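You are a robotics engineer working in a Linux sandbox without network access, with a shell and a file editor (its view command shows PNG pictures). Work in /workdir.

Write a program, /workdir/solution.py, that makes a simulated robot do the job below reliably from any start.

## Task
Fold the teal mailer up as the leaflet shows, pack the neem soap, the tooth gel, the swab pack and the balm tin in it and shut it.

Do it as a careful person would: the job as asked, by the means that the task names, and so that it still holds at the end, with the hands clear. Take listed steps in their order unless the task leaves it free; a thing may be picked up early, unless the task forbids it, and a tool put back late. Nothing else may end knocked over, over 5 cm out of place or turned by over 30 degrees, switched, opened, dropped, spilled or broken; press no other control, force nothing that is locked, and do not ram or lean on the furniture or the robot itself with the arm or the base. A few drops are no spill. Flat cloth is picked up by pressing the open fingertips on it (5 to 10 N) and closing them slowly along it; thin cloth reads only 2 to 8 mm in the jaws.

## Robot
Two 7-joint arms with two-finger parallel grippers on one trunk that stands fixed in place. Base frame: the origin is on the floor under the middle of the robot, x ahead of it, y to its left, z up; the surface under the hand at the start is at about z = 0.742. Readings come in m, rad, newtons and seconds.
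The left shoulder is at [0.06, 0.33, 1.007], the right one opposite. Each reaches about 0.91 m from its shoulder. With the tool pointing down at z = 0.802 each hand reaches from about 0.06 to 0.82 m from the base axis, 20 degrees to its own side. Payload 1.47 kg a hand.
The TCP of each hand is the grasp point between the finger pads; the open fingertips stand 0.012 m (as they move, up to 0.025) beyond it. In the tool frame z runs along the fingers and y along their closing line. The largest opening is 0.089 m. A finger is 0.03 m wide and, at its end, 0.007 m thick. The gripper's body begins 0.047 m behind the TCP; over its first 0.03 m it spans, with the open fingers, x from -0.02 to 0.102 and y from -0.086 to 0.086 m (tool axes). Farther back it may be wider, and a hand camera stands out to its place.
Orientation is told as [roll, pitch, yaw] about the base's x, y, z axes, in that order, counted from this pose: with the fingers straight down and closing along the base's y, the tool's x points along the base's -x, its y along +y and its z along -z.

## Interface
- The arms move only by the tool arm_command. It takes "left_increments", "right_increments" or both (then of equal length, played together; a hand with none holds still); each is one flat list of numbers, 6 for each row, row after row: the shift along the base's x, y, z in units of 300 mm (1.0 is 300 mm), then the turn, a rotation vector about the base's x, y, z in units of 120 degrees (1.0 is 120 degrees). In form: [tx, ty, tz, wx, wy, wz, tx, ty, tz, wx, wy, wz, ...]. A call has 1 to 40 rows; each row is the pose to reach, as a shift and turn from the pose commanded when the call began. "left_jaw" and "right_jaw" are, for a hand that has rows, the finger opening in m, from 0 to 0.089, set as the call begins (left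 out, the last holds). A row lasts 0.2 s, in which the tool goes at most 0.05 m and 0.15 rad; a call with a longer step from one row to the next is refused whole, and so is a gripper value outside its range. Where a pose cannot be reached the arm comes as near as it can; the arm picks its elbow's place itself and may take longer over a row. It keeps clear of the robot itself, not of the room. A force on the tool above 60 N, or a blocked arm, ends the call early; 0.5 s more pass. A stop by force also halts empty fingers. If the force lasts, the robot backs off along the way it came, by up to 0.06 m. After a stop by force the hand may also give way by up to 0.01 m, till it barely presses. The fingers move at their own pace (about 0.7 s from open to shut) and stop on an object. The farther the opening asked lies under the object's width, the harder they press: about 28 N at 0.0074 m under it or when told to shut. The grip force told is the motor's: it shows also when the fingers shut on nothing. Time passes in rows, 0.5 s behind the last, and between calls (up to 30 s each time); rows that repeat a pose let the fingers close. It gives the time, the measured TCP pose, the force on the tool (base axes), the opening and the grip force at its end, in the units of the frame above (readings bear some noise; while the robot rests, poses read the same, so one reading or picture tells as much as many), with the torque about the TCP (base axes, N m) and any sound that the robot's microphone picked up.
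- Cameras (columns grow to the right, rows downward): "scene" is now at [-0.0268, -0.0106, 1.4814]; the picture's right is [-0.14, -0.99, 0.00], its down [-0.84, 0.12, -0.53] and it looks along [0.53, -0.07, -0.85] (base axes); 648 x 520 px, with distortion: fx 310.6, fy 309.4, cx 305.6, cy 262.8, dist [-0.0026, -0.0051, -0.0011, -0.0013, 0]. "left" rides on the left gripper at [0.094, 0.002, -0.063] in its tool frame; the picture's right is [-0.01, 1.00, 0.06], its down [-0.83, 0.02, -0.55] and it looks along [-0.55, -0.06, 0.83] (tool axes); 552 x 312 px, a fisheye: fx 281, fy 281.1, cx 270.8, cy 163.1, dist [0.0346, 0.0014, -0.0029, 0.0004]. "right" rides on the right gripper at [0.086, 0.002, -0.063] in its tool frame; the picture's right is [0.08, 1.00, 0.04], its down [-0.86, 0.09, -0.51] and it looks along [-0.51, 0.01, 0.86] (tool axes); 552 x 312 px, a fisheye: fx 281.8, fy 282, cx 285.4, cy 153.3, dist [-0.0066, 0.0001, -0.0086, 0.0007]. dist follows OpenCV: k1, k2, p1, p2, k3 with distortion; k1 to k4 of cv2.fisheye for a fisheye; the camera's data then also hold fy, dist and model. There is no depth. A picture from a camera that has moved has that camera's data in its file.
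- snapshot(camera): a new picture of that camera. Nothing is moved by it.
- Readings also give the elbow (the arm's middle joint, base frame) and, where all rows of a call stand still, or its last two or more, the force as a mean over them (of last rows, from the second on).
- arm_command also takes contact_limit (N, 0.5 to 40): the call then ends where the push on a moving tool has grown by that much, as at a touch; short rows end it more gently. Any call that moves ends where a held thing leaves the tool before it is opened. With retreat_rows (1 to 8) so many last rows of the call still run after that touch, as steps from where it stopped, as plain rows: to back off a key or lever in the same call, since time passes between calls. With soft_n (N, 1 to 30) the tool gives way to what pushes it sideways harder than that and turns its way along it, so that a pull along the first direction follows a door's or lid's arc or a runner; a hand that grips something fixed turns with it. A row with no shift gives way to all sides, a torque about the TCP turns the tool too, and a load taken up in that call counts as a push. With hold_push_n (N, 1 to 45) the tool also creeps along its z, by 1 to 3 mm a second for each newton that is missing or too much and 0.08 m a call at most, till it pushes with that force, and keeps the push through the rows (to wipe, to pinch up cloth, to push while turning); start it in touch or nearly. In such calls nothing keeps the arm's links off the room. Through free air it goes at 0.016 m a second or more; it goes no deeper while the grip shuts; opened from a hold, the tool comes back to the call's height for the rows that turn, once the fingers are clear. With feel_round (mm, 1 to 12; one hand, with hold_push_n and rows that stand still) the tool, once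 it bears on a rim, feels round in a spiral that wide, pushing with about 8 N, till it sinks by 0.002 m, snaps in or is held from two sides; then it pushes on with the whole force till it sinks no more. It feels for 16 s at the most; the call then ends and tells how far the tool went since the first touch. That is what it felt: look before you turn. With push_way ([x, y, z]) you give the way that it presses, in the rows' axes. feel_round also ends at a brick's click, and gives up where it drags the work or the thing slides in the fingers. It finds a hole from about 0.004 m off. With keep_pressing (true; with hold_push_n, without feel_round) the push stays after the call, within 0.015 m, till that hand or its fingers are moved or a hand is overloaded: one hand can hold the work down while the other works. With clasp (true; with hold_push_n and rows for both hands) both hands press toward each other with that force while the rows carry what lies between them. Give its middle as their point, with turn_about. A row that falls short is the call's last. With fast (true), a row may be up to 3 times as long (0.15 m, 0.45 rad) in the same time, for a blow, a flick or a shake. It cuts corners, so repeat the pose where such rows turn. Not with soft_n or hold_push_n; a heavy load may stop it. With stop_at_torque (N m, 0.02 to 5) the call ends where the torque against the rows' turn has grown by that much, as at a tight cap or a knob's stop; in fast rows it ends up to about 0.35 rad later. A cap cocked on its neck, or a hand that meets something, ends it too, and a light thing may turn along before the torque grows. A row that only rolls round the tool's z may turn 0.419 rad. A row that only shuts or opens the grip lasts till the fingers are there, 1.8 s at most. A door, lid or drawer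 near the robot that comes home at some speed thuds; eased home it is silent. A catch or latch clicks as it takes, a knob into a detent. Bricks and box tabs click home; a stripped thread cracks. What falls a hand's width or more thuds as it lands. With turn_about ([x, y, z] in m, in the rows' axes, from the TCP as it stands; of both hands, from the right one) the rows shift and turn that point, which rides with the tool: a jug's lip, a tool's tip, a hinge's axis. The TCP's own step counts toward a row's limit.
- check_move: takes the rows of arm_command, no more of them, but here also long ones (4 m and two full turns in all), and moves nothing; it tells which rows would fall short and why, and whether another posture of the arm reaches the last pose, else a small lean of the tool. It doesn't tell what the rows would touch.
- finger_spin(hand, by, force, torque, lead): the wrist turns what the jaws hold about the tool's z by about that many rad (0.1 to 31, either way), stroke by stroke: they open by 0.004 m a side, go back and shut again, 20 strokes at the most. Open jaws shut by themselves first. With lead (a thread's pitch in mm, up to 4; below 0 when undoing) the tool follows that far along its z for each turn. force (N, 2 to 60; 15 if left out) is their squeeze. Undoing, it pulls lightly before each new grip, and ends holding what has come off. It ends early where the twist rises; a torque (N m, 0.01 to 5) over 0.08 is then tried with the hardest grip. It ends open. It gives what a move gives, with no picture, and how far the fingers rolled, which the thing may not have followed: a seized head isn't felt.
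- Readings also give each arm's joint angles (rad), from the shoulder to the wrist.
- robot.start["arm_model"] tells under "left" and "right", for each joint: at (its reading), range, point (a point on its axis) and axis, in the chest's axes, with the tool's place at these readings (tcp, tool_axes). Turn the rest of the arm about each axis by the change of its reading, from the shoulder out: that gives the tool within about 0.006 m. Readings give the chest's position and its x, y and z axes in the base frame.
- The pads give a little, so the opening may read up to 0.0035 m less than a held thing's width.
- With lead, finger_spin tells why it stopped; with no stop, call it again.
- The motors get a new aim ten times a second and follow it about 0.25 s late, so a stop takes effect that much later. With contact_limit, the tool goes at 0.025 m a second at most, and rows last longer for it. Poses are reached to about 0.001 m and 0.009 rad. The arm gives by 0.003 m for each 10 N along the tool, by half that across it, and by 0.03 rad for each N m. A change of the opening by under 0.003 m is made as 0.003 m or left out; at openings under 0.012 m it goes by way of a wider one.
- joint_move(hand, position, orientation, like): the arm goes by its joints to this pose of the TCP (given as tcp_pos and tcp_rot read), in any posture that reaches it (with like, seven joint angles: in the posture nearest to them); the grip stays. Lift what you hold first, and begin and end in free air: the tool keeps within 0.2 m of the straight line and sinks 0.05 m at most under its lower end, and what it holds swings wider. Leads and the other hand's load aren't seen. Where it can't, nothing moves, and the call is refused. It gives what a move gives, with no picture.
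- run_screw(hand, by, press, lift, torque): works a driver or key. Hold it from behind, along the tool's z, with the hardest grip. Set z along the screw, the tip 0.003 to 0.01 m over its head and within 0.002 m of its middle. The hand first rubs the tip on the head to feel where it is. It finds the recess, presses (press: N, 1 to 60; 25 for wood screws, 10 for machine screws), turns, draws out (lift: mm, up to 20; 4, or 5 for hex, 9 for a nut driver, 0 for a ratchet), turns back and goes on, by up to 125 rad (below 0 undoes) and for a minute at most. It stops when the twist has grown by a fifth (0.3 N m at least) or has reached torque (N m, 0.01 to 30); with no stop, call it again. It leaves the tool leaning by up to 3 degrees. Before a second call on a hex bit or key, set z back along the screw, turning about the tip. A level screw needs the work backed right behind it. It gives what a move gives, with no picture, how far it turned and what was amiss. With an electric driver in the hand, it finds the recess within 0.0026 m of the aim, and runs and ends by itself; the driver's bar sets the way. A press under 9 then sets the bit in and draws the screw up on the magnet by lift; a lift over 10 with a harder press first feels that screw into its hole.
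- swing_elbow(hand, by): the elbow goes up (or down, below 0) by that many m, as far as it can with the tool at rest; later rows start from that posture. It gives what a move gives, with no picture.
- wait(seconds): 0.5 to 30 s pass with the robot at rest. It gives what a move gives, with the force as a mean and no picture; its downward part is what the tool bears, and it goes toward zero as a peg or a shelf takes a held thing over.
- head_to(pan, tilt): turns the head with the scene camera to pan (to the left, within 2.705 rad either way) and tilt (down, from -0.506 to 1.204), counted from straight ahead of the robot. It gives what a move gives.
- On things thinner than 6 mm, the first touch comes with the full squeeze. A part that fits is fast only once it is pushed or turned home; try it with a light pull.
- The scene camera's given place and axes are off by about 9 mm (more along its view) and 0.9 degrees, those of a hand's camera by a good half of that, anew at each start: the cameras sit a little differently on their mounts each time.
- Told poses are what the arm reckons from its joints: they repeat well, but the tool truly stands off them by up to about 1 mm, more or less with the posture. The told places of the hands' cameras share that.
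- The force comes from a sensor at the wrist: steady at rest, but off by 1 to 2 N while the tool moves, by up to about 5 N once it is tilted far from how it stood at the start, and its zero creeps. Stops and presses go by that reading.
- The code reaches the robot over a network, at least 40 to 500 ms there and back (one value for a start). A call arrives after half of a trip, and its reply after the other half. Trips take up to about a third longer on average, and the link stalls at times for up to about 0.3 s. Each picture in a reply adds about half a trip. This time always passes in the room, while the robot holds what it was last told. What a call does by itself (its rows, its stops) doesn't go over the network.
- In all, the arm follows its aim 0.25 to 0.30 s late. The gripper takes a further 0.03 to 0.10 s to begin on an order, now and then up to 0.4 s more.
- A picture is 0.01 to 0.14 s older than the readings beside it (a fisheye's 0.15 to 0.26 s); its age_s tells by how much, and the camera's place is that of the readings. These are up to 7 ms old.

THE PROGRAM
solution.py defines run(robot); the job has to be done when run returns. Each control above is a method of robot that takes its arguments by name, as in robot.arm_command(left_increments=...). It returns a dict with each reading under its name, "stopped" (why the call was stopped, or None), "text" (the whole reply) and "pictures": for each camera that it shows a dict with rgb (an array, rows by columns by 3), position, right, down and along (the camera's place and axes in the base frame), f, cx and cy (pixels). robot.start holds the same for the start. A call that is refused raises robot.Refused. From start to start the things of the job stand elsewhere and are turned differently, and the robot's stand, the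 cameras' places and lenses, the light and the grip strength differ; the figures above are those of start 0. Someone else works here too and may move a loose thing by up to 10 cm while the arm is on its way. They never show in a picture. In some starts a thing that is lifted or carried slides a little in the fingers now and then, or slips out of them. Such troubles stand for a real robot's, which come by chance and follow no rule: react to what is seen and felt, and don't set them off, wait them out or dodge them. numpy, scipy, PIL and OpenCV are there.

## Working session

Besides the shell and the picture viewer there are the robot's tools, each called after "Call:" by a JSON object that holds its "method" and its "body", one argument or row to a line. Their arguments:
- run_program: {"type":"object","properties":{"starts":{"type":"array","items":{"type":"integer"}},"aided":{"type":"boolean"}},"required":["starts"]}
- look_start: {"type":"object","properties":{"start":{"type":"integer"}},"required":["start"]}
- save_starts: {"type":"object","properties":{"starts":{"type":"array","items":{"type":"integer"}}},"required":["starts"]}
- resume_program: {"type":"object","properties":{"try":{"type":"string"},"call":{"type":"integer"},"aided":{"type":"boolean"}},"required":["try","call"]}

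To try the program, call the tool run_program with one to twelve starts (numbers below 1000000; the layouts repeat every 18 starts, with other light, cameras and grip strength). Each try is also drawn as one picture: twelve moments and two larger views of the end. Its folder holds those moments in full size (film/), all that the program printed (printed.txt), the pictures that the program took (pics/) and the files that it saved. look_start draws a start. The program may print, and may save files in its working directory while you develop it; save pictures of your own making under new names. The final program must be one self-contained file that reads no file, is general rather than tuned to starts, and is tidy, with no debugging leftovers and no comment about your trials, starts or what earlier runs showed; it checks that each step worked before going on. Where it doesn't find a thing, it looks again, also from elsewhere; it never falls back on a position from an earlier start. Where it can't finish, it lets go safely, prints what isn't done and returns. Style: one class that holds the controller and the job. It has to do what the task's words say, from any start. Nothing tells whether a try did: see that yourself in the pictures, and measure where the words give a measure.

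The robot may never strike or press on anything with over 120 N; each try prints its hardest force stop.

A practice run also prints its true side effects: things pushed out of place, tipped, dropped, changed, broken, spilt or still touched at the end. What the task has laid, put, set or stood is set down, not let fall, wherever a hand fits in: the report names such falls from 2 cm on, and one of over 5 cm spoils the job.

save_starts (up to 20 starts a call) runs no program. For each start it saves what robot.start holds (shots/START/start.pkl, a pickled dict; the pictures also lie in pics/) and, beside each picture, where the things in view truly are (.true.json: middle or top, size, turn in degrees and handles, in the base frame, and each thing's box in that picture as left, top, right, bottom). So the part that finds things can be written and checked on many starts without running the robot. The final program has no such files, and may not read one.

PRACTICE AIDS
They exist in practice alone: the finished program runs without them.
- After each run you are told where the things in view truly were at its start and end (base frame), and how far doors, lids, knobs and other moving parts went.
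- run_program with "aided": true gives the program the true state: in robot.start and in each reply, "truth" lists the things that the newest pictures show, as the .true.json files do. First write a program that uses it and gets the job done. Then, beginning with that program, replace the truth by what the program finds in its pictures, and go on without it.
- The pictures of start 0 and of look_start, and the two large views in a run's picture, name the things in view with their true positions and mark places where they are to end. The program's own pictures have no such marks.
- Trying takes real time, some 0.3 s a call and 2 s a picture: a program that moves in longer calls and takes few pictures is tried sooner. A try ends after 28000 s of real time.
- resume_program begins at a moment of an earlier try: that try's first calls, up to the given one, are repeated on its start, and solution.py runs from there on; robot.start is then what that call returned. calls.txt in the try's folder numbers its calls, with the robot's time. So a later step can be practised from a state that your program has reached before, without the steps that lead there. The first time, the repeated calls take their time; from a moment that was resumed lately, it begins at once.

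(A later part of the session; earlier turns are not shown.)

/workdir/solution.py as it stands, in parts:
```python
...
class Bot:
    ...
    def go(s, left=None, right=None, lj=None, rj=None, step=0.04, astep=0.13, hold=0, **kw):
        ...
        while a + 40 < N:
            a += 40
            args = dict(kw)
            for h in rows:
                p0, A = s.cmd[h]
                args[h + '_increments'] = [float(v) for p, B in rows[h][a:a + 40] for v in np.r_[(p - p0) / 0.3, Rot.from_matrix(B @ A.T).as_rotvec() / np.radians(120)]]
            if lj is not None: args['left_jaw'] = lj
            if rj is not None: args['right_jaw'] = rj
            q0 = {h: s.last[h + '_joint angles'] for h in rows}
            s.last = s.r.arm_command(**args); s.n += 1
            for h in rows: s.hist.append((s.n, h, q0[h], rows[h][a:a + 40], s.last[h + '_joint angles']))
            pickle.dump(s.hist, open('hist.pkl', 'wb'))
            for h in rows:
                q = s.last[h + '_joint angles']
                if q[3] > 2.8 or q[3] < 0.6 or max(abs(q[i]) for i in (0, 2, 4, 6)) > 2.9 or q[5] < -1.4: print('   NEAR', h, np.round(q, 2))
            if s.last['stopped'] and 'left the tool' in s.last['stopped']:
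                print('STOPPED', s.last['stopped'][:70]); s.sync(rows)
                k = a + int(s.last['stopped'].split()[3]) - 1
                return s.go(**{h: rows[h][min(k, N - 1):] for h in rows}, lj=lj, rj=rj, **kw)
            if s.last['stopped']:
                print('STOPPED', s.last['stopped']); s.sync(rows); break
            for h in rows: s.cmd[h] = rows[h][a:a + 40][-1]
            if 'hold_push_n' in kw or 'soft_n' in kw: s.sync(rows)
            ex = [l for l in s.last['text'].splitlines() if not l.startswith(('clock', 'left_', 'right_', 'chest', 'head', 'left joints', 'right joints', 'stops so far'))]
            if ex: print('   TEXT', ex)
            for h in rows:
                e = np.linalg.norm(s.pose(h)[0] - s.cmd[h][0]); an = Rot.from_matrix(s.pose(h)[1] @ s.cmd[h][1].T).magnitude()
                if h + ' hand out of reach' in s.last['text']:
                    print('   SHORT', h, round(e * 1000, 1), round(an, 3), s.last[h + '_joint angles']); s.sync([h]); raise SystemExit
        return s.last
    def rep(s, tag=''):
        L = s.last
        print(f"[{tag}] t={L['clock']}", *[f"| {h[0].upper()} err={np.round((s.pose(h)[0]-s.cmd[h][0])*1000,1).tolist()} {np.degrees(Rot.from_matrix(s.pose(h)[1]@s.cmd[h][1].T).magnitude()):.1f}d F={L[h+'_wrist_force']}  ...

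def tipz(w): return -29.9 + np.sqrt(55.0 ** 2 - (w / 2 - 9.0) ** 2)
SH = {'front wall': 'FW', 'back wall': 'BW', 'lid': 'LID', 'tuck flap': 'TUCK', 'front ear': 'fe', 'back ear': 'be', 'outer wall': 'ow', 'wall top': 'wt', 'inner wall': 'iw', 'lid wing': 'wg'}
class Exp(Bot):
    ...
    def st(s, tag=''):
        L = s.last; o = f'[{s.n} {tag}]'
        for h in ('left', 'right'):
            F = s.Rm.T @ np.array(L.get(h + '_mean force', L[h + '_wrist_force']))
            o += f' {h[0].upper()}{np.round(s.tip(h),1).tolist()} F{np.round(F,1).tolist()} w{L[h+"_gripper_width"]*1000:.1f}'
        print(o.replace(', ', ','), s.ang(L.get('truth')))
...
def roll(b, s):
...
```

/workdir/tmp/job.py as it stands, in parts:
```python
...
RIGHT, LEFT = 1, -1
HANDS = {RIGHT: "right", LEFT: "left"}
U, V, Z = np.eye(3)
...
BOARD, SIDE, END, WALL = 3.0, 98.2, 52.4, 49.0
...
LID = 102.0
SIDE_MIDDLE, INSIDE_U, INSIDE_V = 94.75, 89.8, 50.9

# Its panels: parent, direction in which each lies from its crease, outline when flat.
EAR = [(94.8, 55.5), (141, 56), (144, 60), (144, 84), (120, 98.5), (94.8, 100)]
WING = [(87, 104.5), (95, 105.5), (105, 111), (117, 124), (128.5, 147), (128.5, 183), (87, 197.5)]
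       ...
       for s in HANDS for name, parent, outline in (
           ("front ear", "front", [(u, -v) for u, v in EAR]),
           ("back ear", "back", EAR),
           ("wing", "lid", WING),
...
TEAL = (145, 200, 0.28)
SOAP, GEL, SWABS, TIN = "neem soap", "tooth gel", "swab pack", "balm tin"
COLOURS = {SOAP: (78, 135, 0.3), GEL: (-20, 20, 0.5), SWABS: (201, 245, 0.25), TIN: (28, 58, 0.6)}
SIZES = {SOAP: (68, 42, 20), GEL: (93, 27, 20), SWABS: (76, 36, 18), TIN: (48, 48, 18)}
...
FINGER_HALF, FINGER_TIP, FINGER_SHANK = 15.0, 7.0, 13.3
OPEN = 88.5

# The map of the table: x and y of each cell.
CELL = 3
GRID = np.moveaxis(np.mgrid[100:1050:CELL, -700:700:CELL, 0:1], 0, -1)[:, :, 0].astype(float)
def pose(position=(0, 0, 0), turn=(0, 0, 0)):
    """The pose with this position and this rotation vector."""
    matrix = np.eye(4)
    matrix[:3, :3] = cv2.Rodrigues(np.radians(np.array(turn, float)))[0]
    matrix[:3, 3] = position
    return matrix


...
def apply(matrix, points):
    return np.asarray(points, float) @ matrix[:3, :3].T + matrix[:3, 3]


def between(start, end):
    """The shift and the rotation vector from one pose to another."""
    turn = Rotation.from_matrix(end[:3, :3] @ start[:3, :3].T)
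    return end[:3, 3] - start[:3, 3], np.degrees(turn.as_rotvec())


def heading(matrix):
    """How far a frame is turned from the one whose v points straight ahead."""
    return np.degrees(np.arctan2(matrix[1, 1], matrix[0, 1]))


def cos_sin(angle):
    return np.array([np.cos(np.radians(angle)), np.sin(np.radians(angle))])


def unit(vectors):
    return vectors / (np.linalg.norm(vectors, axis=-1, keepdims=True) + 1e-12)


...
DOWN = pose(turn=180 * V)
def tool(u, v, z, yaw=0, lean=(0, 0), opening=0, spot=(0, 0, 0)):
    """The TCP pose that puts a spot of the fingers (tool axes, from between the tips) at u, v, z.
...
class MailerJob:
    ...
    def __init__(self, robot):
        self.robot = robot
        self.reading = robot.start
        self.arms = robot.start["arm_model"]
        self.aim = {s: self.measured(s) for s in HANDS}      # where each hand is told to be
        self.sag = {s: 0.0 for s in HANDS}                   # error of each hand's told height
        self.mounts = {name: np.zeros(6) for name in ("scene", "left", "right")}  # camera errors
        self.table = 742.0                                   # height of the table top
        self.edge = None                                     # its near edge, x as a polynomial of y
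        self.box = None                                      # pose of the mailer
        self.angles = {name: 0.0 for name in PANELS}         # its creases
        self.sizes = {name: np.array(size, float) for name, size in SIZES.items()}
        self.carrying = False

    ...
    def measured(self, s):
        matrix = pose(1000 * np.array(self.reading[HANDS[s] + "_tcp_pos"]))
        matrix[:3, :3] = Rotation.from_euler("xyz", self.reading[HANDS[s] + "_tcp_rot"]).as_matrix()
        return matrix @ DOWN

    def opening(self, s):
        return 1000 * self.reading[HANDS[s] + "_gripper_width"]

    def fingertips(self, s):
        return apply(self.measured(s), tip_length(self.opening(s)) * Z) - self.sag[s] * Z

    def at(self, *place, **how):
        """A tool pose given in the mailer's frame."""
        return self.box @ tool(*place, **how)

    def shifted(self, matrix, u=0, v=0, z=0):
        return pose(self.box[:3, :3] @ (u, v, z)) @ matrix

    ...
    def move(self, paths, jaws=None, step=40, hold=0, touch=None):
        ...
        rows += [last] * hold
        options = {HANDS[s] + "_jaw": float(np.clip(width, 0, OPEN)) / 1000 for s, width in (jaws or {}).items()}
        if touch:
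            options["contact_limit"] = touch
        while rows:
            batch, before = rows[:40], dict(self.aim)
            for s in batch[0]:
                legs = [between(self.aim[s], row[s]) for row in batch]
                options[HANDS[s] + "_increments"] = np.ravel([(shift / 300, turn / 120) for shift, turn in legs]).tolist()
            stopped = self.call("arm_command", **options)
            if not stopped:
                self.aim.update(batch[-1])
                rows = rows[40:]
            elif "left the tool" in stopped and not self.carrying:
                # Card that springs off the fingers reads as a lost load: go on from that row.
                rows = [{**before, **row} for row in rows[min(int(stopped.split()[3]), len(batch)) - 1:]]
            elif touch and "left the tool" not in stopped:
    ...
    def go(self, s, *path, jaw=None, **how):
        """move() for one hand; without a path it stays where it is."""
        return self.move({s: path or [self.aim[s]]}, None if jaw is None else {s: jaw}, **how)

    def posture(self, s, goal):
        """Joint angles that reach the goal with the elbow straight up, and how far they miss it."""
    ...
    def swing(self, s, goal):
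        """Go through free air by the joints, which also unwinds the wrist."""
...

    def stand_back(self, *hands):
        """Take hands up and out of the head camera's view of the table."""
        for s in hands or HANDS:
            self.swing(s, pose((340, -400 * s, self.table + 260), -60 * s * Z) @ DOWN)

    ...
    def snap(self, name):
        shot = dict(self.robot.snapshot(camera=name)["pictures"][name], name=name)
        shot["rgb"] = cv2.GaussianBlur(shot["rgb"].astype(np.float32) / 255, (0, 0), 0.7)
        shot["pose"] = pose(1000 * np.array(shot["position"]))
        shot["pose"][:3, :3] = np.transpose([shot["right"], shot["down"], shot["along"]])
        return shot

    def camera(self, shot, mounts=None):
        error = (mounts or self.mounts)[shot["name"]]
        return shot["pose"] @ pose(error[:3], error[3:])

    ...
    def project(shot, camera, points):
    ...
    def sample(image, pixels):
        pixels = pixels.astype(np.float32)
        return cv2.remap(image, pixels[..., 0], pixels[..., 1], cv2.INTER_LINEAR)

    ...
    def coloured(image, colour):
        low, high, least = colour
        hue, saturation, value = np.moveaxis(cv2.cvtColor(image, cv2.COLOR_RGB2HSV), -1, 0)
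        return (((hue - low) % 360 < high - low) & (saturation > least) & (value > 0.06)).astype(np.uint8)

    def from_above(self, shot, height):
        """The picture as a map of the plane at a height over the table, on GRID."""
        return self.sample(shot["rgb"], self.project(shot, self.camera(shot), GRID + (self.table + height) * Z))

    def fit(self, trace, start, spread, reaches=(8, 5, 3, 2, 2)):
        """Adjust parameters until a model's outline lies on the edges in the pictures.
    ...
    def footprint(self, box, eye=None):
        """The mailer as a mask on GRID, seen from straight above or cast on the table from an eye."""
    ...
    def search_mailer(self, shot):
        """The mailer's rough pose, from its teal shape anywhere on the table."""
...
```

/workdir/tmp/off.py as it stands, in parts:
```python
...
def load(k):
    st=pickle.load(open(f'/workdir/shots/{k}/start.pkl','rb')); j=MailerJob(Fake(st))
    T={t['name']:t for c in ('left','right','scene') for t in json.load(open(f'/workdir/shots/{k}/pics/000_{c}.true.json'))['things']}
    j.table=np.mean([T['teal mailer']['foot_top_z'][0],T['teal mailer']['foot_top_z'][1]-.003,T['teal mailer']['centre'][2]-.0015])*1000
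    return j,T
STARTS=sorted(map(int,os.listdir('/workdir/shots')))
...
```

View /workdir/tmp/a.png

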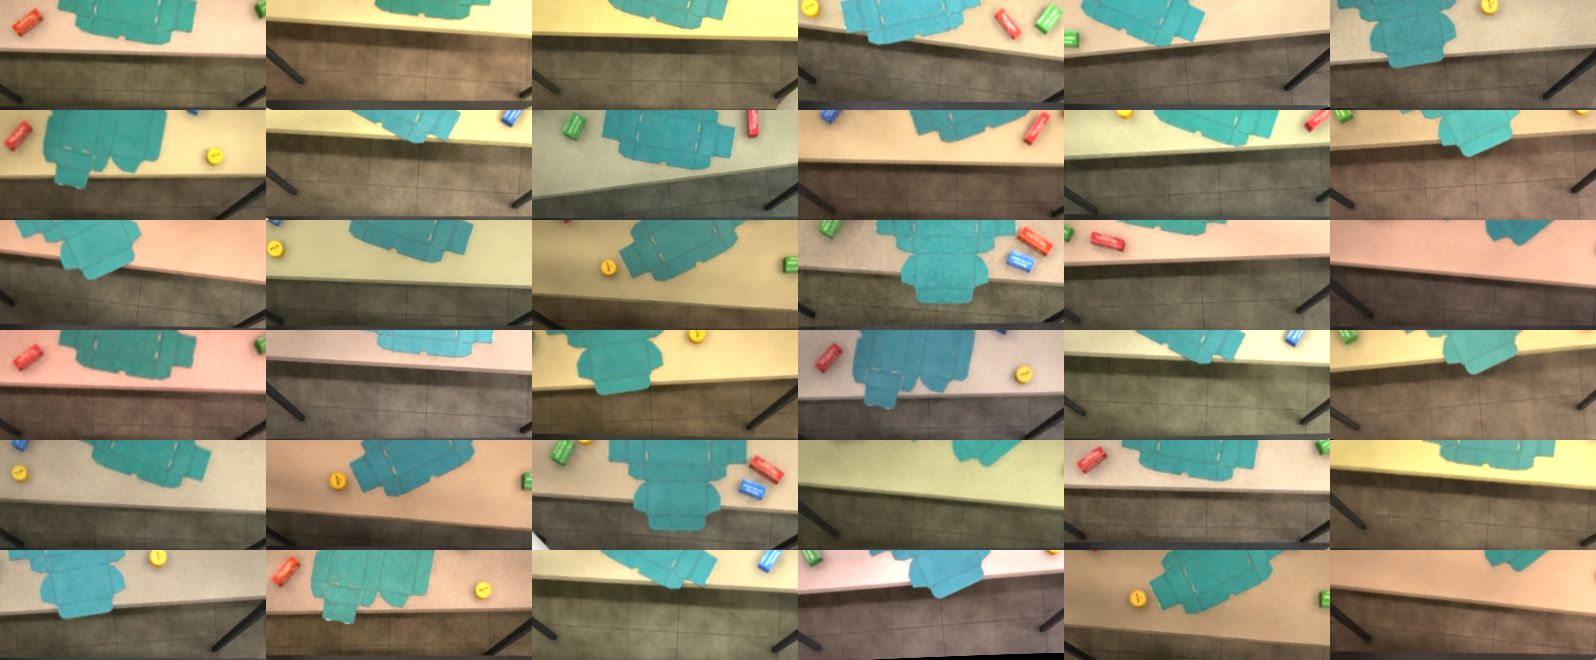

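```bash
cd /workdir/src; cat > d_survey.py <<'E'
    def find_edge(self, shot):
        """The table's near edge: the straight line along which the picture turns from dark to bright."""
        bright = self.from_above(shot, 0).sum(axis=2)
        x, y = np.meshgrid(np.arange(190.0, 600.0), np.arange(-400.0, 400.0, 8), indexing="ij")
        lines = []
        for slope in np.arange(-0.45, 0.45, 0.01):
            cells = (np.stack([y, x + slope * y], -1) - GRID[0, 0, 1::-1]) / CELL
            strips = self.sample(bright, cells)
            rise = np.median(strips[6:] - strips[:-6], axis=1)
            lines.append((rise.max(), slope, rise))
        strongest, slope, rise = max(lines, key=lambda line: line[0])
        if strongest < 0.03:
            raise RuntimeError("the table's edge was not found")
        # The table's side shows as a second step just short of the top's own edge.
        steps = [k for k in range(rise.argmax(), min(rise.argmax() + 22, len(rise) - 1))
                 if rise[k] >= max(rise[k - 1], rise[k + 1], 0.25 * strongest)]
        return np.poly1d([slope, x[steps[-1] + 3, 0]])

    def spot_goods(self, shot, names, floor=0.0):
        """Rough poses (u along the length, origin under the middle) of the named goods that a picture shows."""
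        view, inward = self.from_above(shot, floor + 13), GRID[..., 0] - self.edge(GRID[..., 1])
        goods = {}
        for name in names:
            mask = self.coloured(view, COLOURS[name]) * ((inward > -30) & (inward < 560))
            mask = cv2.morphologyEx(cv2.morphologyEx(mask, cv2.MORPH_CLOSE, np.ones((5, 5))), cv2.MORPH_OPEN, np.ones((3, 3)))
            length, width, _ = self.sizes[name]
            matches = []
            for contour in cv2.findContours(mask, cv2.RETR_EXTERNAL, cv2.CHAIN_APPROX_SIMPLE)[0]:
                middle, sides, turn = cv2.minAreaRect((contour[:, 0, ::-1] * CELL + GRID[0, 0, :2]).astype(np.float32))
                misfit = abs(max(sides) - length) + abs(min(sides) - width)
                if misfit < 0.5 * (length + width):
                    matches.append((misfit, pose((*middle, self.table + floor), (turn + 90 * (sides[1] > sides[0])) * Z)))
            if matches:
                goods[name] = min(matches, key=lambda match: match[0])[1]
        return goods

    def fit_good(self, shot, name, good, spread):
        """Refine a good's pose and size; spread gives the freedom of shift, turn, length and width."""
        if name == TIN:
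            rim = cos_sin(np.arange(0, 360, 15)).T / 2
        else:
            rim = np.array([(1, 1), (-1, 1), (-1, -1), (1, -1)]) / 2
        corners = np.array([(*corner, z) for corner in rim for z in (0, 1)])
        image = cv2.GaussianBlur(self.coloured(shot["rgb"], COLOURS[name]).astype(np.float32), (0, 0), 1)

        def unpack(x):
            return good @ pose(x[:3], x[3:6]), self.sizes[name] + (x[6], x[6 if name == TIN else 7], 0)

        def pixels(x):
            placed, size = unpack(x)
            return self.project(shot, self.camera(shot), apply(placed, corners * size))

        def trace(x):
            points = pixels(x)
            hull = cv2.convexHull(points.astype(np.float32), returnPoints=False)[:, 0]
            marks, normals = [], []
            for a, b in zip(hull, np.roll(hull, -1)):
                count = 1 + int(np.linalg.norm(points[b] - points[a]) / 4)
                marks += [corners[a] + (corners[b] - corners[a]) * (k + 0.5) / count for k in range(count)]
                normals += [unit(points[b] - points[a])[::-1] * (1, -1)] * count

            def outline_at(values):
                placed, size = unpack(values)
                return self.project(shot, self.camera(shot), apply(placed, marks * size))

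            yield image, outline_at, np.array(normals)

        best, share = self.fit(trace, np.zeros(8), np.add(spread, 0.01), (16, 12, 8, 5, 3, 3))
        return (*unpack(best), share)

    # ------------------------------------------------------------------ survey

    def look_for_blank(self):
        """Turn the head until it sees the flat blank, and return its rough pose."""
        for pan in (0, 0.3, -0.3):
            self.call("head_to", pan=pan, tilt=1.0)
            shot = self.snap("scene")
            box = self.search_mailer(shot)
            if self.coloured(self.from_above(shot, 0), TEAL)[self.footprint(box) > 0].mean() > 0.7:
                return box
        raise RuntimeError("the flat mailer was not found")

    def survey(self):
        """Find the table's height by touch, then the errors of the cameras and the table's edge."""
        self.stand_back()
        self.box = self.look_for_blank()
        middle, heights, shots = apply(self.box, HUB), {}, []
        for s in HANDS:
            way = (SHOULDERS[s] - middle) * (1, 1, 0)

            def over(toward, height, yaw):
                return pose(middle + toward * unit(way) + height * Z, -s * yaw * Z) @ DOWN

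            self.swing(s, over(60, 100, 40))
            self.go(s, over(60, 50, 40), jaw=0, step=15, hold=1)
            if not self.go(s, over(60, 0, 40), step=2.5, touch=4):
                raise RuntimeError("the table was not felt")
            heights[s] = self.fingertips(s)[2] + self.sag[s] - BOARD
            self.go(s, over(60, 120, 40), jaw=OPEN)
            nearer = max(40, np.linalg.norm(way) - 520)
            for view in (over(nearer, 210, 10), over(nearer + 60, 130, 90), over(nearer, 210, 175)):
                self.swing(s, view)
                self.go(s, hold=1)
                shots.append(self.snap(HANDS[s]))
            self.stand_back(s)
        shots.append(self.snap("scene"))
        if np.linalg.norm(between(self.search_mailer(shots[-1]), self.box)[0]) > 8 or np.ptp([*heights.values()]) > 2.5:
            raise RuntimeError("the blank moved while it was measured")
        self.table = np.mean([*heights.values()])
        self.sag = {s: heights[s] - self.table for s in HANDS}
        self.aim = {s: pose(-self.sag[s] * Z) @ self.measured(s) for s in HANDS}
        self.box = self.search_mailer(shots[0])
        self.calibrate(shots)
        self.edge = self.find_edge(shots[-1])

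    def locate(self, *hands, creases=()):
        """Measure where the mailer is, and the angles of some creases, by the head camera and those of some hands."""
        for _ in range(2):
            if hands:
                self.go(hands[0])
            shots = [self.snap(name) for name in ("scene", *(HANDS[s] for s in hands))]
            fits = [self.fit_mailer(shots, start, creases) for start in (self.box, self.search_mailer(shots[0]))]
            box, angles, share = fits[int(fits[1][2] > fits[0][2] + 0.05)]
            if share > 0.4:
                self.box, self.angles = box, angles
                return shots
        raise RuntimeError("the mailer does not look as it should")

E
cat > e_goods.py <<'E'
    # ------------------------------------------------------------------ handling goods

    def find_goods(self, names):
        """Rough poses of goods on the table, by the head camera and, for those it misses, the hand cameras."""
        self.stand_back()
        goods = self.spot_goods(self.snap("scene"), names)
        for s, x in ((RIGHT, 420), (LEFT, 420), (RIGHT, 560), (LEFT, 560)):
            if len(goods) < len(names):
                self.swing(s, pose((x, -300 * s, self.table + 280), -25 * s * Z) @ DOWN)
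                self.go(s, jaw=OPEN, hold=2)
                goods = {**self.spot_goods(self.snap(HANDS[s]), names), **goods}
                self.stand_back(s)
        for name in names:
            if name not in goods:
                raise RuntimeError(f"the {name} was not found")
        return goods

    def reachable(self, s, goal):
        joints, miss = self.posture(s, goal)
        return miss < 1 and 0.35 < joints[3] < 2.8 and abs(joints[6]) < 2.9

    def room_for_fingers(self, name, goods, yaw):
        """The gap between the open fingers, at this yaw round a good, and the other goods."""
        out = np.abs(cos_sin(yaw) if name != TIN else U[:2]) @ self.sizes[name][:2] / 2 + 7
        fingers = [(side * (out + u), v, 0) for side in (1, -1) for u in (0, FINGER_SHANK) for v in (-FINGER_HALF, 0, FINGER_HALF)]
        fingers = apply(goods[name] @ pose(turn=yaw * Z), fingers)
        return min([(abs(apply(np.linalg.inv(place), fingers)[:, :2]) - self.sizes[other][:2] / 2).max(axis=1).min()
                    for other, place in goods.items() if other != name] + [15])

    def pick(self, s, name, good, grip, floor=0.0):
        """Look closely at a good, take it and lift it a little; returns its pose in the hand.

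        grip is (yaw, lean toward the camera, shift toward the camera, depth of the fingertips).
        """
        yaw, lean, offset, depth = grip
        for _ in range(4):
            self.swing(s, good @ pose(turn=yaw * Z) @ tool(0, -1.5 * lean, 95, lean=(0, -lean), opening=OPEN))
            self.go(s, jaw=OPEN, hold=2)
            shot = self.snap(HANDS[s])
            seen = self.spot_goods(shot, [name], floor).get(name)
            if seen is None:
                raise RuntimeError(f"the {name} is not where it was")
            turn = 0 if name == TIN else (heading(seen) - heading(good) + 90) % 180 - 90
            seen = pose(seen[:3, 3] - good[:3, 3]) @ good @ pose(turn=turn * Z)
            seen, size, share = self.fit_good(shot, name, seen, (6, 6, 0, 0, 0, 10, 4, 3))
            moved, good = np.linalg.norm(between(good, seen)[0]), seen
            if moved < 15 and share > 0.55:
                break
        else:
            raise RuntimeError(f"the {name} could not be made out")
        self.sizes[name] = size
        width = size[0] if name == TIN or yaw % 180 == 0 else size[1]
        grasp = good @ pose(turn=yaw * Z) @ tool(0, -offset, size[2] - depth, lean=(0, -lean), opening=width)
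        self.go(s, pose(25 * Z) @ grasp, jaw=width + 14)
        if self.go(s, grasp, step=4, touch=4):
            raise RuntimeError(f"a finger came down on something at the {name}")
        self.squeeze(s, name, width)
        self.carrying = True
        self.go(s, pose(30 * Z) @ grasp, step=12, hold=1)
        return np.linalg.inv(grasp) @ good

    def squeeze(self, s, name, width):
        """Close by small steps until the jaws hold, so that a light carton is not crushed."""
        for under in (4, 7, 10):
            self.go(s, jaw=width - under, hold=2)
            if self.reading[HANDS[s] + "_grip_force"] > 3:
                return
        raise RuntimeError(f"the jaws did not take the {name}")

    def release(self, s, by):
        self.carrying = False
        self.go(s, jaw=self.opening(s) + by, hold=2)

    def parking_space(self, name, goods):
        """For each cell of GRID, how much room a good lying there leaves to the work and to the other goods."""
        x, y = GRID[..., 0], GRID[..., 1]
        ahead = x - self.bench()[0, 3]
        taken = (abs(y) < 270) | ((y < 0) & (y > -350) & (ahead > 150))
        for box in self.route()[::3]:
            taken |= cv2.dilate(self.footprint(box), np.ones((11, 11))) > 0
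        radius = {key: np.linalg.norm(size[:2]) / 2 for key, size in self.sizes.items()}
        room = CELL * cv2.distanceTransform((~taken).astype(np.uint8), cv2.DIST_L2, 5)
        for other, place in goods.items():
            if other != name:
                room = np.minimum(room, np.hypot(x - place[0, 3], y - place[1, 3]) - radius[other] - 20)
        stretch = np.hypot(x - SHOULDERS[LEFT][0], abs(y) - SHOULDERS[LEFT][1])
        return np.min([room - radius[name], stretch - 350, 660 - stretch], axis=0)

    def park(self, name, goods):
        """Put a good aside on the nearest bare spot that is out of the way."""
        good = goods[name]
        s = LEFT if good[1, 3] > 0 else RIGHT
        view = cv2.GaussianBlur(self.from_above(self.snap("scene"), 0), (0, 0), 1)
        rough = cv2.morphologyEx(view, cv2.MORPH_GRADIENT, np.ones((3, 3))).max(axis=2) > 0.12 * view.max(axis=2)
        way = np.linalg.norm(GRID[..., :2] - good[:2, 3], axis=2)
        bare = CELL * cv2.distanceTransform((~rough | (way < 70)).astype(np.uint8), cv2.DIST_L2, 5) > 60
        inward = GRID[..., 0] - self.edge(GRID[..., 1])
        free = bare & (self.parking_space(name, goods) > 12) & (abs(inward - 200) < 135) & (abs(GRID[..., 1] + 400 * s) < 115)
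        if not free.any():
            raise RuntimeError(f"there is no room to put the {name} aside")
        shift = (GRID[free][way[free].argmin()] - good[:3, 3]) * (1, 1, 0)
        yaws = {TIN: range(0, 360, 30), SOAP: (90, 270, 0, 180)}.get(name, (90, 270))
        yaws = sorted(yaws, key=lambda yaw: abs((heading(good) + yaw + 90 * s + 180) % 360 - 180) / 90
                      - self.room_for_fingers(name, goods, yaw))
        grips = ((yaw, lean, 0, 12 - abs(lean) / 8) for lean in (0, 25, -25) for yaw in yaws
                 if all(self.reachable(s, pose(move) @ good @ pose(turn=yaw * Z) @ tool(0, 0, 8, lean=(0, -lean)))
                        for move in (0 * Z, 90 * Z, shift)))
        grip = next(grips, None)
        if grip is None:
            raise RuntimeError(f"the {name} is out of reach")
        held = self.pick(s, name, good, grip)
        shift += (good[:3, 3] - (self.aim[s] @ held)[:3, 3]) * (1, 1, 0)
        self.go(s, pose(shift) @ self.aim[s], step=25)
        self.go(s, pose(-30 * Z) @ self.aim[s], step=6)
        self.release(s, 12)
        self.go(s, pose(90 * Z) @ self.aim[s])

    def make_room(self, names):
        """Put aside each good that lies in the way of the work or is hard to get at."""
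        for _ in range(3 * len(names)):
            goods = self.find_goods(names)
            cells = {name: tuple(np.round((place[:2, 3] - GRID[0, 0, :2]) / CELL).astype(int)) for name, place in goods.items()}
            awkward = [name for name in names if self.parking_space(name, goods)[cells[name]] < 0]
            if not awkward:
                return goods
            self.park(min(awkward, key=lambda name: self.parking_space(name, {})[cells[name]]), goods)
        raise RuntimeError("the goods could not be put aside")

E
cat > f_slide.py <<'E'
    # ------------------------------------------------------------------ sliding the flat blank

    def upright_frame(self, x, y):
        return pose((x, y, self.table), -90 * Z)

    def brink(self):
        """Where the blank's front wall overhangs the table, so that a finger gets under it."""
        return self.upright_frame(self.edge(5) + 64, 30)

    def bench(self):
        """Where the mailer stands for the rest of the job."""
        return self.upright_frame(max(400, *(self.edge([-150, 150]) + 75)), 0)

    def route(self):
        """Poses by which the flat blank gets to the brink: to the middle, then round; none once it is there."""
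        goal, yaw = self.brink(), heading(self.box)
        if self.angles["front"] or abs(yaw) < 6 and np.all(abs(goal - self.box)[:2, 3] < (12, 25)):
            return []
        pivot, last = np.array([self.edge(0) + 180, 0, self.table]), apply(goal, HUB)

        def hub(turned):
            return last + (pivot - last) * np.clip((abs(turned) - 5) / 45, 0, 1)

        first = apply(self.box, HUB)
        stops = [(place, yaw) for place in np.linspace(first, hub(yaw), 2 + int(np.linalg.norm(hub(yaw) - first) / 8))]
        stops += [(hub(turned), turned) for turned in np.linspace(yaw, 0, 2 + int(abs(yaw) / 2.2))[1:]]
        return [pose(place, (turned - 90) * Z) @ pose(-HUB) for place, turned in stops]

    def stroke_length(self, route, corners):
        """How many poses of the route the hands can follow with their fingers in these corners."""
        inward_before = {}
        for count, box in enumerate(route):
            tips = {s: apply(box, (*corners[s], 0)) for s in HANDS}
            if tips[LEFT][1] - tips[RIGHT][1] < 130:
                return count
            for s, tip in tips.items():
                inward = tip[0] - self.edge(tip[1])
                climbs_onto_table = -25 < inward_before.get(s, 0) < min(inward - 0.5, -5)
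                if climbs_onto_table or not 310 < np.linalg.norm((tip - SHOULDERS[s])[:2]) < 690:
                    return count
                inward_before[s] = inward
        return len(route)

    def slide_to_brink(self):
        """Slide and turn the blank with a finger of each hand in two opposite inner corners of its outline."""
        for _ in range(10):
            self.stand_back()
            self.locate()
            self.make_room(list(SIZES))
            route = self.route()
            if not route:
                return
            pairs = [{s: (side * u, v), -s: (-side * 153, -71)} for side in (1, -1) for s in HANDS for u, v in ((153, 71), (92, 221))]
            corners = max(pairs, key=lambda pair: self.stroke_length(route, pair) - abs(pair[LEFT][1] + pair[RIGHT][1]) / 300)
            route = route[:self.stroke_length(route, corners)]
            if len(route) < 2:
                break
            yaws = {s: 180 * round((-140 * s - heading(route[len(route) // 2])) / 180) for s in HANDS}

            def finger(s, box, z, gap=0):
                return box @ tool(*(corners[s] + gap * np.sign(corners[s])), z, yaw=yaws[s])

            for s in HANDS:
                self.swing(s, finger(s, self.box, 90, 4))
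            self.move({s: [finger(s, self.box, 15, 4)] for s in HANDS}, dict.fromkeys(HANDS, 0), step=20)
            self.move({s: [finger(s, self.box, -1, 4)] for s in HANDS}, step=4)
            if max(self.fingertips(s)[2] for s in HANDS) < self.table + 1.8:
                self.move({s: [finger(s, box, -1) for box in route] for s in HANDS}, step=8.5, hold=1)
                self.box = route[-1]
            self.move({s: [finger(s, self.box, 15, 3), finger(s, self.box, 90, 4)] for s in HANDS})
        raise RuntimeError("the blank could not be brought to the table's edge")

E
cat > g_fold.py <<'E'
    # ------------------------------------------------------------------ folding

    def fold_front(self):
        """The left hand holds the floor down; a right finger lifts the overhanging wall and bends it over."""
        def press(z):
            return self.at(0, 25 + 0.4 * min(z - 3, 0), z, yaw=180, lean=(-30, 12), spot=(FINGER_HALF, -FINGER_TIP, 0))

        def under(angle):
            c, s = cos_sin(angle)
            if angle > 80:
                return self.at(25, -END - 40 * c - 1.5 * s, 1.5 + 40 * s - 1.5 * c, yaw=180, lean=(8, 0),
                               spot=(FINGER_HALF, FINGER_TIP, 0))
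            return self.at(25, -END - 48.5 * c, 1.5 + 48.5 * s, yaw=180, lean=(8, -np.interp(angle, (20, 60), (20, 0))),
                           spot=(FINGER_HALF, 0, -np.interp(angle, (0, 50), (28, 10))))

        self.swing(LEFT, press(100))
        self.swing(RIGHT, self.shifted(under(0), u=80, v=-10, z=130))
        self.move({LEFT: [press(20)], RIGHT: [self.shifted(under(0), v=-10, z=50)]}, dict.fromkeys(HANDS, 0), step=25)
        self.move({LEFT: [press(-14)], RIGHT: [self.shifted(under(0), v=-6)]}, step=5, hold=2)
        self.go(RIGHT, *map(under, range(0, 156, 5)), step=10, hold=DWELL)
        self.go(RIGHT, *map(under, range(135, 64, -10)))
        self.move({LEFT: [press(100)], RIGHT: [self.shifted(self.aim[RIGHT], u=60, v=-10, z=80)]})
        self.stand_back()
        self.angles.update({"front": 87, ("front ear", RIGHT): -14, ("front ear", LEFT): -14})
        self.locate()

E
python3 - <<'E'
s=open('/workdir/src/a_head.py').read()
s=s.replace('''OPEN = 88.5
''','''OPEN = 88.5
SHOULDERS = {s: np.array([60, -330 * s, 1007]) for s in HANDS}
''').replace('''INSIDE_V = 94.75, 89.8, 50.9
''','''INSIDE_V = 94.75, 89.8, 50.9
HUB = 37 * V  # the middle of the smallest circle round the flat blank
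DWELL = 25    # rows for which a bent crease is held
''')
open('/workdir/src/a_head.py','w').write(s)
E
cat > z_dev.py <<'E'

# ---- dev
import pickle, builtins, traceback, os, sys
np.set_printoptions(precision=1, suppress=True, linewidth=200)
_log = open('log.txt', 'w')
def print(*a): builtins.print(*a, file=_log, flush=True)
SH = {'front wall': 'FW', 'back wall': 'BW', 'lid': 'LID', 'tuck flap': 'TUCK', 'front ear': 'fe', 'back ear': 'be', 'outer wall': 'ow', 'wall top': 'wt', 'inner wall': 'iw', 'lid wing': 'wg'}
KEEP = ('sag', 'mounts', 'table', 'edge', 'box', 'angles', 'sizes', 'carrying', 'aim', 'packed', 'layout')
class Dev(MailerJob):
    n = 0; truth = None; verbose = True
    def __init__(self, robot):
        super().__init__(robot); self.truth = robot.start.get('truth')
    def call(self, control, **kw):
        self.n += 1
        try: return super().call(control, **kw)
        finally:
            L = self.reading; self.truth = L.get('truth')
            fr = [f for f in traceback.extract_stack()[:-1] if f.name not in ('move', 'go', 'swing', 'call', 'stand_back')][-1]
            o = f'{self.n} {fr.name}:{fr.lineno} {control[:5]}'
            for s in (LEFT, RIGHT):
                h = HANDS[s]; q = L[h + '_joint angles']
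                if self.box is not None and (h + '_increments' in kw or kw.get('hand') == h or np.linalg.norm(L[h + '_wrist_force']) > 2):
                    F = self.box[:3, :3].T @ np.array(L.get(h + '_mean force', L[h + '_wrist_force']))
                    o += f' {h[0].upper()}{np.round(apply(np.linalg.inv(self.box), self.fingertips(s)), 1).tolist()}F{np.round(F).astype(int).tolist()}w{self.opening(s):.0f}g{L[h + "_grip_force"]:.0f}'.replace(', ', ',')
                if q[3] > 2.82 or q[3] < 0.4 or max(abs(q[i]) for i in (0, 2, 4, 6)) > 2.95: o += f' NEAR{h[0]}{np.round(q, 1).tolist()}'
            ex = [l for l in L['text'].splitlines() if not l.startswith(('clock', 'left_', 'right_', 'chest', 'head', 'left joints', 'right joints', 'stops so far'))]
            print(o, self.ang(), *[e[:110] for e in ex])
    def true_box(self):
        T = {t['name']: t for t in self.truth or []}; m = T.get('teal mailer')
        return m and pose((*(np.array(m['centre'][:2]) * 1000), self.table), m['yaw'] * Z)
    def ang(self):
        o = []; m = ''
        if self.box is None: return ''
        for t in self.truth or []:
            n = t['name']
            if 'centre' in t and 'now' not in t:
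                p = apply(np.linalg.inv(self.box), np.array(t['centre']) * 1000); y = t['yaw'] + 90 - heading(self.box)
                if n == 'teal mailer': m = f"M{np.round(p).astype(int).tolist()}y{(y + 180) % 360 - 180:.0f}t{t['tilt']} ".replace(', ', ',') + m
                elif abs(p[0]) < 150 and abs(p[1]) < 120 and self.angles['back']: m += f"{n[:4]}{np.round(p).astype(int).tolist()}y{(y + 90) % 180 - 90:.0f}t{t['tilt']} ".replace(', ', ',')
            if 'now' in t:
                n = n[12:]; k = ''
                if n.startswith(('left', 'right')): k = n[0].upper(); n = n.split(' ', 1)[1]
                k += SH[n]; old = self.__dict__.setdefault('old', {})
                if abs(t['now'] - old.get(k, 0)) > 1.5: o.append(f"{k}={t['now']:.0f}"); old[k] = t['now']
        return m + ' '.join(sorted(o))
    def snap(self, name):
        self.n += 1; real = self.robot; outer = self
        class Tap:
            def snapshot(_, camera):
                r = real.snapshot(camera=camera); outer.truth = r.get('truth')
                pickle.dump(dict(pic=r['pictures'][camera], name=camera, truth=outer.truth, state=outer.state()), open(f's{outer.n:03d}_{camera}.pkl', 'wb'))
                return r
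        self.robot = Tap()
        try: return super().snap(name)
        finally: self.robot = real
    def state(self): return {k: getattr(self, k) for k in KEEP + ('n',) if hasattr(self, k)}
    def mark(self, tag):
        pickle.dump(self.state(), open(f'state{self.n}.pkl', 'wb')); print(f'## {tag} call {self.n} t={self.reading["clock"]:.0f}', {k: round(v) for k, v in self.__dict__.get('old', {}).items()})
    def restore(self, blob):
        self.__dict__.update(pickle.loads(blob))
    def fit_mailer(self, shots, box, creases):
        r = super().fit_mailer(shots, box, creases); self.__dict__.setdefault('shares', []).append(round(r[2], 2)); return r
    def fit_good(self, shot, name, good, spread):
        r = super().fit_good(shot, name, good, spread)
        for t in self.truth or []:
            if t['name'] == name: print(f'  good {self.n} {name} err', apply(r[0], r[1] * Z / 2) - np.array(t['centre']) * 1000, f"{(heading(r[0]) - t['yaw']) % 180 - 90:.1f} t{t['tilt']}", 'size err', r[1] - np.array(t['size']) * 1000, f'share {r[2]:.2f}')
        return r
    def locate(self, *a, **k):
        self.shares = []
        try: return super().locate(*a, **k)
        finally:
            tb = self.true_box()
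            print(f'  locate {self.n}', self.box[:2, 3], f'{heading(self.box):.1f}', [float(x) for x in self.shares], '' if tb is None else f'err {(self.box - tb)[:2, 3]} {heading(self.box) - heading(tb):.1f}', {str(c): round(self.angles[c]) for c in k.get('creases', ())}, self.ang())
    def calibrate(self, shots):
        sh = super().calibrate(shots); tb = self.true_box()
        z = [t['foot_top_z'][0] for t in self.truth or [] if 'foot_top_z' in t]
        print('  calib', sh, f'table {self.table:.1f}', z[:1], f'sag {self.sag[1]:.1f}', '' if tb is None else f'err {(self.box - tb)[:2, 3]} {heading(self.box) - heading(tb):.1f}')
def run(robot):
    j = Dev(robot)
    if STATE: j.restore(STATE)
    try: script(j)
    except RuntimeError as e: print('FAILED', e, traceback.format_exc().splitlines()[-9:-1:2])
    except Exception: print(traceback.format_exc())
    j.mark('end')
E
cat > /workdir/mk.py <<'E'
#!/usr/bin/env python3
"""mk.py final | mk.py 'stmt; stmt' [run call]"""
import sys,glob,py_compile
src=''.join(open(f).read() for f in sorted(glob.glob('/workdir/src/[a-y]_*.py')))
if sys.argv[1]!='final':
    src+=open('/workdir/src/z_dev.py').read()
    blob=None
    if len(sys.argv)>2: blob=open(glob.glob(f'/workdir/runs/{sys.argv[2]}*/state{sys.argv[3]}.pkl')[0],'rb').read()
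    src+=f'STATE = {blob!r}\ndef script(j):\n'
    for st in sys.argv[1].split(';'):
        st=st.strip(); src+=f'    j.{st}; j.mark({st!r})\n'
open('/workdir/solution.py','w').write(src); py_compile.compile('/workdir/solution.py',doraise=True)
E
chmod +x /workdir/mk.py; cd /workdir/tmp; cat > t3.py <<'E'
from off import *
import job
ims=[]
for k in STARTS[:18]:
    j,T=load(k); t=time.time()
    sh=[j.snap(n) for n in ('scene','left','right')]
    j.box=j.search_mailer(sh[0]); j.calibrate(sh); j.edge=j.find_edge(sh[0])
    g=j.spot_goods(sh[0],list(SIZES))
    o=f'{k} edge {j.edge[0]:.0f} {j.edge[1]:.2f} bench {j.bench()[0,3]:.0f} '+' '.join(f"{n[:4]}{np.round(p[:2,3]-np.array(T[n]['centre'][:2])*1000).astype(int)}{(heading(p)-T[n]['yaw'])%180-90:.0f}/{j.parking_space(n,g)[tuple(np.round((p[:2,3]-GRID[0,0,:2])/CELL).astype(int))]:.0f}" for n,p in g.items())
    for it in range(6):
        route=j.route()
        if not route: break
        pairs = [{s: (side * u, v), -s: (-side * 153, -71)} for side in (1, -1) for s in HANDS for u, v in ((153, 71), (92, 221))]
        c = max(pairs, key=lambda pair: j.stroke_length(route, pair) - abs(pair[LEFT][1] + pair[RIGHT][1]) / 300)
        n=j.stroke_length(route,c); o+=f' | {heading(j.box):.0f} {n}/{len(route)}'
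        if n<2: o+=' STUCK'; break
        route=route[:n]
        yaws = {s: 180 * round((-140 * s - heading(route[len(route) // 2])) / 180) for s in HANDS}
        for s in HANDS:
            for b in (route[0],route[-1]):
                for z in (0,90):
                    G=b@tool(*c[s],z,yaw=yaws[s])
                    if not j.reachable(s,G): o+=f' UNR{s,z,j.posture(s,G)}'
        j.box=route[-1]
    print(o, round(time.time()-t,1))
for s in HANDS: print(j.posture(s,pose((340, -400 * s, j.table + 260), -60 * s * Z) @ DOWN), j.posture(s,j.aim[s]), j.reading[HANDS[s]+'_joint angles'])
E
python3 t3.py
```

```text
0 edge 327 0.02 bench 405 neem[ 1 -7]-0/55 toot[0 4]0/-9 swab[ 0 -4]-1/-42 balm[0 2]-33/-34 | -10 11/15 | -8 2/6 | -8 2/6 | -8 2/6 | -8 2/6 | -8 2/6 1.0
1 edge 395 0.06 bench 479 neem[ 9 11]1/14 toot[12 -2]-1/-48 swab[9 0]-2/36 balm[6 6]-20/-34 | -6 21/21 0.8
2 edge 388 0.03 bench 468 neem[1 5]0/5 toot[ 3 -3]1/-48 swab[1 3]4/-12 balm[ 2 -1]5/-44 | -16 17/17 0.8
3 edge 349 0.12 bench 442 neem[ 2 -5]0/-3 toot[ 3 -4]-1/-48 swab[3 1]1/-0 balm[3 1]-71/23 | 12 13/13 0.7
4 edge 351 -0.10 bench 441 neem[0 3]1/-53 toot[0 3]-1/-27 swab[ 2 -3]-1/-42 balm[ 0 -2]9/-34 | -23 32/32 0.8
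5 edge 325 -0.07 bench 410 neem[1 4]-1/12 toot[ 0 -4]0/-48 swab[0 4]1/-0 balm[0 0]-12/-34 | -171 71/99 UNR(-1, 0, (array([0.87, 0.17, 0.  , 2.5 , 0.  , 0.47, 2.94]), np.float64(0.32783553711013236))) UNR(-1, 90, (array([ 0.87, -0.06,  0.  ,  2.44,  0.  ,  0.75,  2.94]), np.float64(0.07267961716763577))) | -61 27/30 UNR(-1, 0, (array([ 0.46, -0.07,  0.  ,  2.82,  0.  ,  0.39,  0.34]), np.float64(0.007254926438542698))) | -7 4/5 1.0
6 edge 302 -0.01 bench 400 neem[9 2]0/8 toot[5 3]-0/-1 swab[ 5 -3]0/-42 balm[ 1 -1]-17/-49 | -101 54/60 UNR(-1, 0, (array([ 0.43, -0.05,  0.  ,  2.8 ,  0.  ,  0.39,  0.2 ]), np.float64(0.08670951272830628))) | -13 3/8 UNR(1, 0, (array([ 0.8 , -0.05,  0.  ,  2.81, -0.  ,  0.39,  0.99]), np.float64(0.0077316040454028))) | -11 2/7 UNR(1, 0, (array([ 0.8 , -0.05,  0.  ,  2.81, -0.  ,  0.39,  0.99]), np.float64(0.0077316040454028))) UNR(1, 0, (array([ 0.8 , -0.05,  0.  ,  2.81, -0.  ,  0.39,  0.99]), np.float64(0.0077316040454028))) | -11 2/7 UNR(1, 0, (array([ 0.8 , -0.05,  0.  ,  2.81, -0.  ,  0.39,  0.99]), np.float64(0.0077316040454028))) UNR(1, 0, (array([ 0.8 , -0.05,  0.  ,  2.81, -0.  ,  0.39,  0.99]), np.float64(0.0077316040454028))) | -11 2/7 UNR(1, 0, (array([ 0.8 , -0.05,  0.  ,  2.81, -0.  ,  0.39,  0.99]), np.float64(0.0077316040454028))) UNR(1, 0, (array([ 0.8 , -0.05,  0.  ,  2.81, -0.  ,  0.39,  0.99]), np.float64(0.0077316040454028))) | -11 2/7 UNR(1, 0, (array([ 0.8 , -0.05,  0.  ,  2.81, -0.  ,  0.39,  0.99]), np.float64(0.0077316040454028))) UNR(1, 0, (array([ 0.8 , -0.05,  0.  ,  2.81, -0.  ,  0.39,  0.99]), np.float64(0.0077316040454028))) 1.2
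7 edge 408 0.07 bench 494 neem[-6 -5]-17/-40 toot[7 0]0/-48 swab[ 1 -6]0/12 balm[ 2 -7]-76/-34 | -29 17/17 0.8
8 edge 284 -0.13 bench 400 neem[6 5]1/-25 toot[9 1]1/-48 swab[4 8]1/71 balm[7 4]75/-34 | -10 8/17 UNR(-1, 0, (array([ 0.49, -0.06,  0.  ,  2.8 ,  0.  ,  0.4 ,  0.32]), np.float64(0.0054351789340741944))) | -10 1/10 STUCK 0.8
9 edge 332 0.01 bench 409 neem[-1  1]1/-40 toot[-1 -7]0/-14 swab[-5  1]-1/-21 balm[-1 -8]-56/12 | 20 34/34 0.8
10 edge 359 -0.06 bench 443 neem[ 6 -3]1/-40 toot[  2 -10]-1/-11 swab[  2 -10]-2/-12 balm[2 0]-68/-34 | -19 20/20 0.7
11 edge 413 -0.08 bench 500 neem[-8  1]0/22 toot[-7  0]2/-33 swab[-20  -5]-5/-42 balm[-4 -3]-60/65 | -156 40/75 | -77 37/37 0.9
12 edge 353 0.11 bench 445 neem[ 4 -6]-1/-40 swab[ 2 -4]-0/-42 balm[6 0]-29/-6 | -155 62/90 | -61 30/30 0.9
13 edge 299 0.05 bench 400 neem[ 1 -4]1/-40 toot[-2 -6]-0/-27 swab[3 0]-1/17 balm[2 2]-71/-21 | -19 18/24 UNR(-1, 0, (array([ 0.44, -0.02,  0.  ,  2.82,  0.  ,  0.34,  0.23]), np.float64(0.002387034317654452))) | -12 2/8 UNR(-1, 0, (array([ 0.44, -0.02,  0.  ,  2.82,  0.  ,  0.34,  0.23]), np.float64(0.002387034317654452))) UNR(-1, 0, (array([ 0.44, -0.02,  0.  ,  2.82,  0.  ,  0.34,  0.23]), np.float64(0.0023870343176606913))) | -12 2/8 UNR(-1, 0, (array([ 0.44, -0.02,  0.  ,  2.82,  0.  ,  0.34,  0.23]), np.float64(0.0023870343176606913))) UNR(-1, 0, (array([ 0.44, -0.02,  0.  ,  2.82,  0.  ,  0.34,  0.23]), np.float64(0.0023870343176606913))) | -12 2/8 UNR(-1, 0, (array([ 0.44, -0.02,  0.  ,  2.82,  0.  ,  0.34,  0.23]), np.float64(0.0023870343176606913))) UNR(-1, 0, (array([ 0.44, -0.02,  0.  ,  2.82,  0.  ,  0.34,  0.23]), np.float64(0.0023870343176606913))) | -12 2/8 UNR(-1, 0, (array([ 0.44, -0.02,  0.  ,  2.82,  0.  ,  0.34,  0.23]), np.float64(0.0023870343176606913))) UNR(-1,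 0, (array([ 0.44, -0.02,  0.  ,  2.82,  0.  ,  0.34,  0.23]), np.float64(0.0023870343176606913))) | -12 2/8 UNR(-1, 0, (array([ 0.44, -0.02,  0.  ,  2.82,  0.  ,  0.34,  0.23]), np.float64(0.0023870343176606913))) UNR(-1, 0, (array([ 0.44, -0.02,  0.  ,  2.82,  0.  ,  0.34,  0.23]), np.float64(0.0023870343176606913))) 1.1
14 edge 252 0.07 bench 400 neem[ 3 -9]-1/-42 toot[ 2 -2]0/-6 swab[ 3 -8]-0/-36 balm[-2 -3]-13/-34 | 27 20/29 UNR(1, 0, (array([ 0.58,  0.  ,  0.  ,  2.81, -0.  ,  0.33,  0.25]), np.float64(0.02250413101330052))) | 19 2/11 UNR(1, 0, (array([ 0.58,  0.  ,  0.  ,  2.81, -0.  ,  0.33,  0.25]), np.float64(0.02250413101330052))) UNR(1, 0, (array([ 0.58,  0.  ,  0.  ,  2.81, -0.  ,  0.33,  0.25]), np.float64(0.022504131013369608))) | 19 2/11 UNR(1, 0, (array([ 0.58,  0.  ,  0.  ,  2.81, -0.  ,  0.33,  0.25]), np.float64(0.022504131013369608))) UNR(1, 0, (array([ 0.58,  0.  ,  0.  ,  2.81, -0.  ,  0.33,  0.25]), np.float64(0.022504131013369608))) | 19 2/11 UNR(1, 0, (array([ 0.58,  0.  ,  0.  ,  2.81, -0.  ,  0.33,  0.25]), np.float64(0.022504131013369608))) UNR(1, 0, (array([ 0.58,  0.  ,  0.  ,  2.81, -0.  ,  0.33,  0.25]), np.float64(0.022504131013369608))) | 19 2/11 UNR(1, 0, (array([ 0.58,  0.  ,  0.  ,  2.81, -0.  ,  0.33,  0.25]), np.float64(0.022504131013369608))) UNR(1, 0, (array([ 0.58,  0.  ,  0.  ,  2.81, -0.  ,  0.33,  0.25]), np.float64(0.022504131013369608))) | 19 2/11 UNR(1, 0, (array([ 0.58,  0.  ,  0.  ,  2.81, -0.  ,  0.33,  0.25]), np.float64(0.022504131013369608))) UNR(1, 0, (array([ 0.58,  0.  ,  0.  ,  2.81, -0.  ,  0.33,  0.25]), np.float64(0.022504131013369608))) 1.1
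15 edge 301 0.07 bench 400 neem[-3 -1]-1/-16 toot[-4 -5]1/-40 swab[-4 -4]0/-69 balm[-4 -2]60/-34 | 178 51/91 | 88 42/42 UNR(1, 0, (array([ 0.72, -0.04,  0.  ,  2.81, -0.  ,  0.37,  0.72]), np.float64(0.0023173891191266434))) 0.9
16 edge 385 -0.05 bench 467 neem[0 9]-2/35 toot[-1  8]-0/-48 swab[0 3]0/-31 balm[-1  6]62/-34 | -10 22/22 0.8
17 edge 330 0.09 bench 419 neem[ 5 -2]1/-40 toot[ 3 -2]0/-48 swab[ 7 -8]1/-33 balm[ 4 -8]85/10 | -142 58/86 | -61 27/30 UNR(-1, 0, (array([ 0.45, -0.03,  0.  ,  2.8 ,  0.  ,  0.37,  0.33]), np.float64(0.0072207479801092355))) | -7 2/5 UNR(-1, 0, (array([ 0.45, -0.03,  0.  ,  2.8 ,  0.  ,  0.37,  0.33]), np.float64(0.0072207479801092355))) UNR(-1, 0, (array([ 0.45, -0.03,  0.  ,  2.8 ,  0.  ,  0.37,  0.33]), np.float64(0.0072207479801092355))) | -7 2/5 UNR(-1, 0, (array([ 0.45, -0.03,  0.  ,  2.8 ,  0.  ,  0.37,  0.33]), np.float64(0.0072207479801092355))) UNR(-1, 0, (array([ 0.45, -0.03,  0.  ,  2.8 ,  0.  ,  0.37,  0.33]), np.float64(0.0072207479801092355))) | -7 2/5 UNR(-1, 0, (array([ 0.45, -0.03,  0.  ,  2.8 ,  0.  ,  0.37,  0.33]), np.float64(0.0072207479801092355))) UNR(-1, 0, (array([ 0.45, -0.03,  0.  ,  2.8 ,  0.  ,  0.37,  0.33]), np.float64(0.0072207479801092355))) | -7 2/5 UNR(-1, 0, (array([ 0.45, -0.03,  0.  ,  2.8 ,  0.  ,  0.37,  0.33]), np.float64(0.0072207479801092355))) UNR(-1, 0, (array([ 0.45, -0.03,  0.  ,  2.8 ,  0.  ,  0.37,  0.33]), np.float64(0.0072207479801092355))) 1.2
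(array([-0.25, -0.66,  0.  ,  2.52, -0.  ,  1.27, -2.34]), np.float64(0.0010956625237177945)) (array([ 0.16, -0.35,  0.  ,  2.14,  0.  ,  1.35, -2.98]), np.float64(0.2767524215128638)) [1.468, -0.747, -0.93, 2.101, -0.574, 1.548, -2.438]
(array([-0.24, -0.66,  0.  ,  2.53,  0.  ,  1.27, -2.34]), np.float64(0.0019012081023326495)) (array([ 0.43, -0.21,  0.  ,  2.17,  0.  ,  1.18, -2.71]), np.float64(0.0034939487097264644)) [0.862, -0.23, -0.398, 2.171, -0.096, 1.185, -2.63]
```

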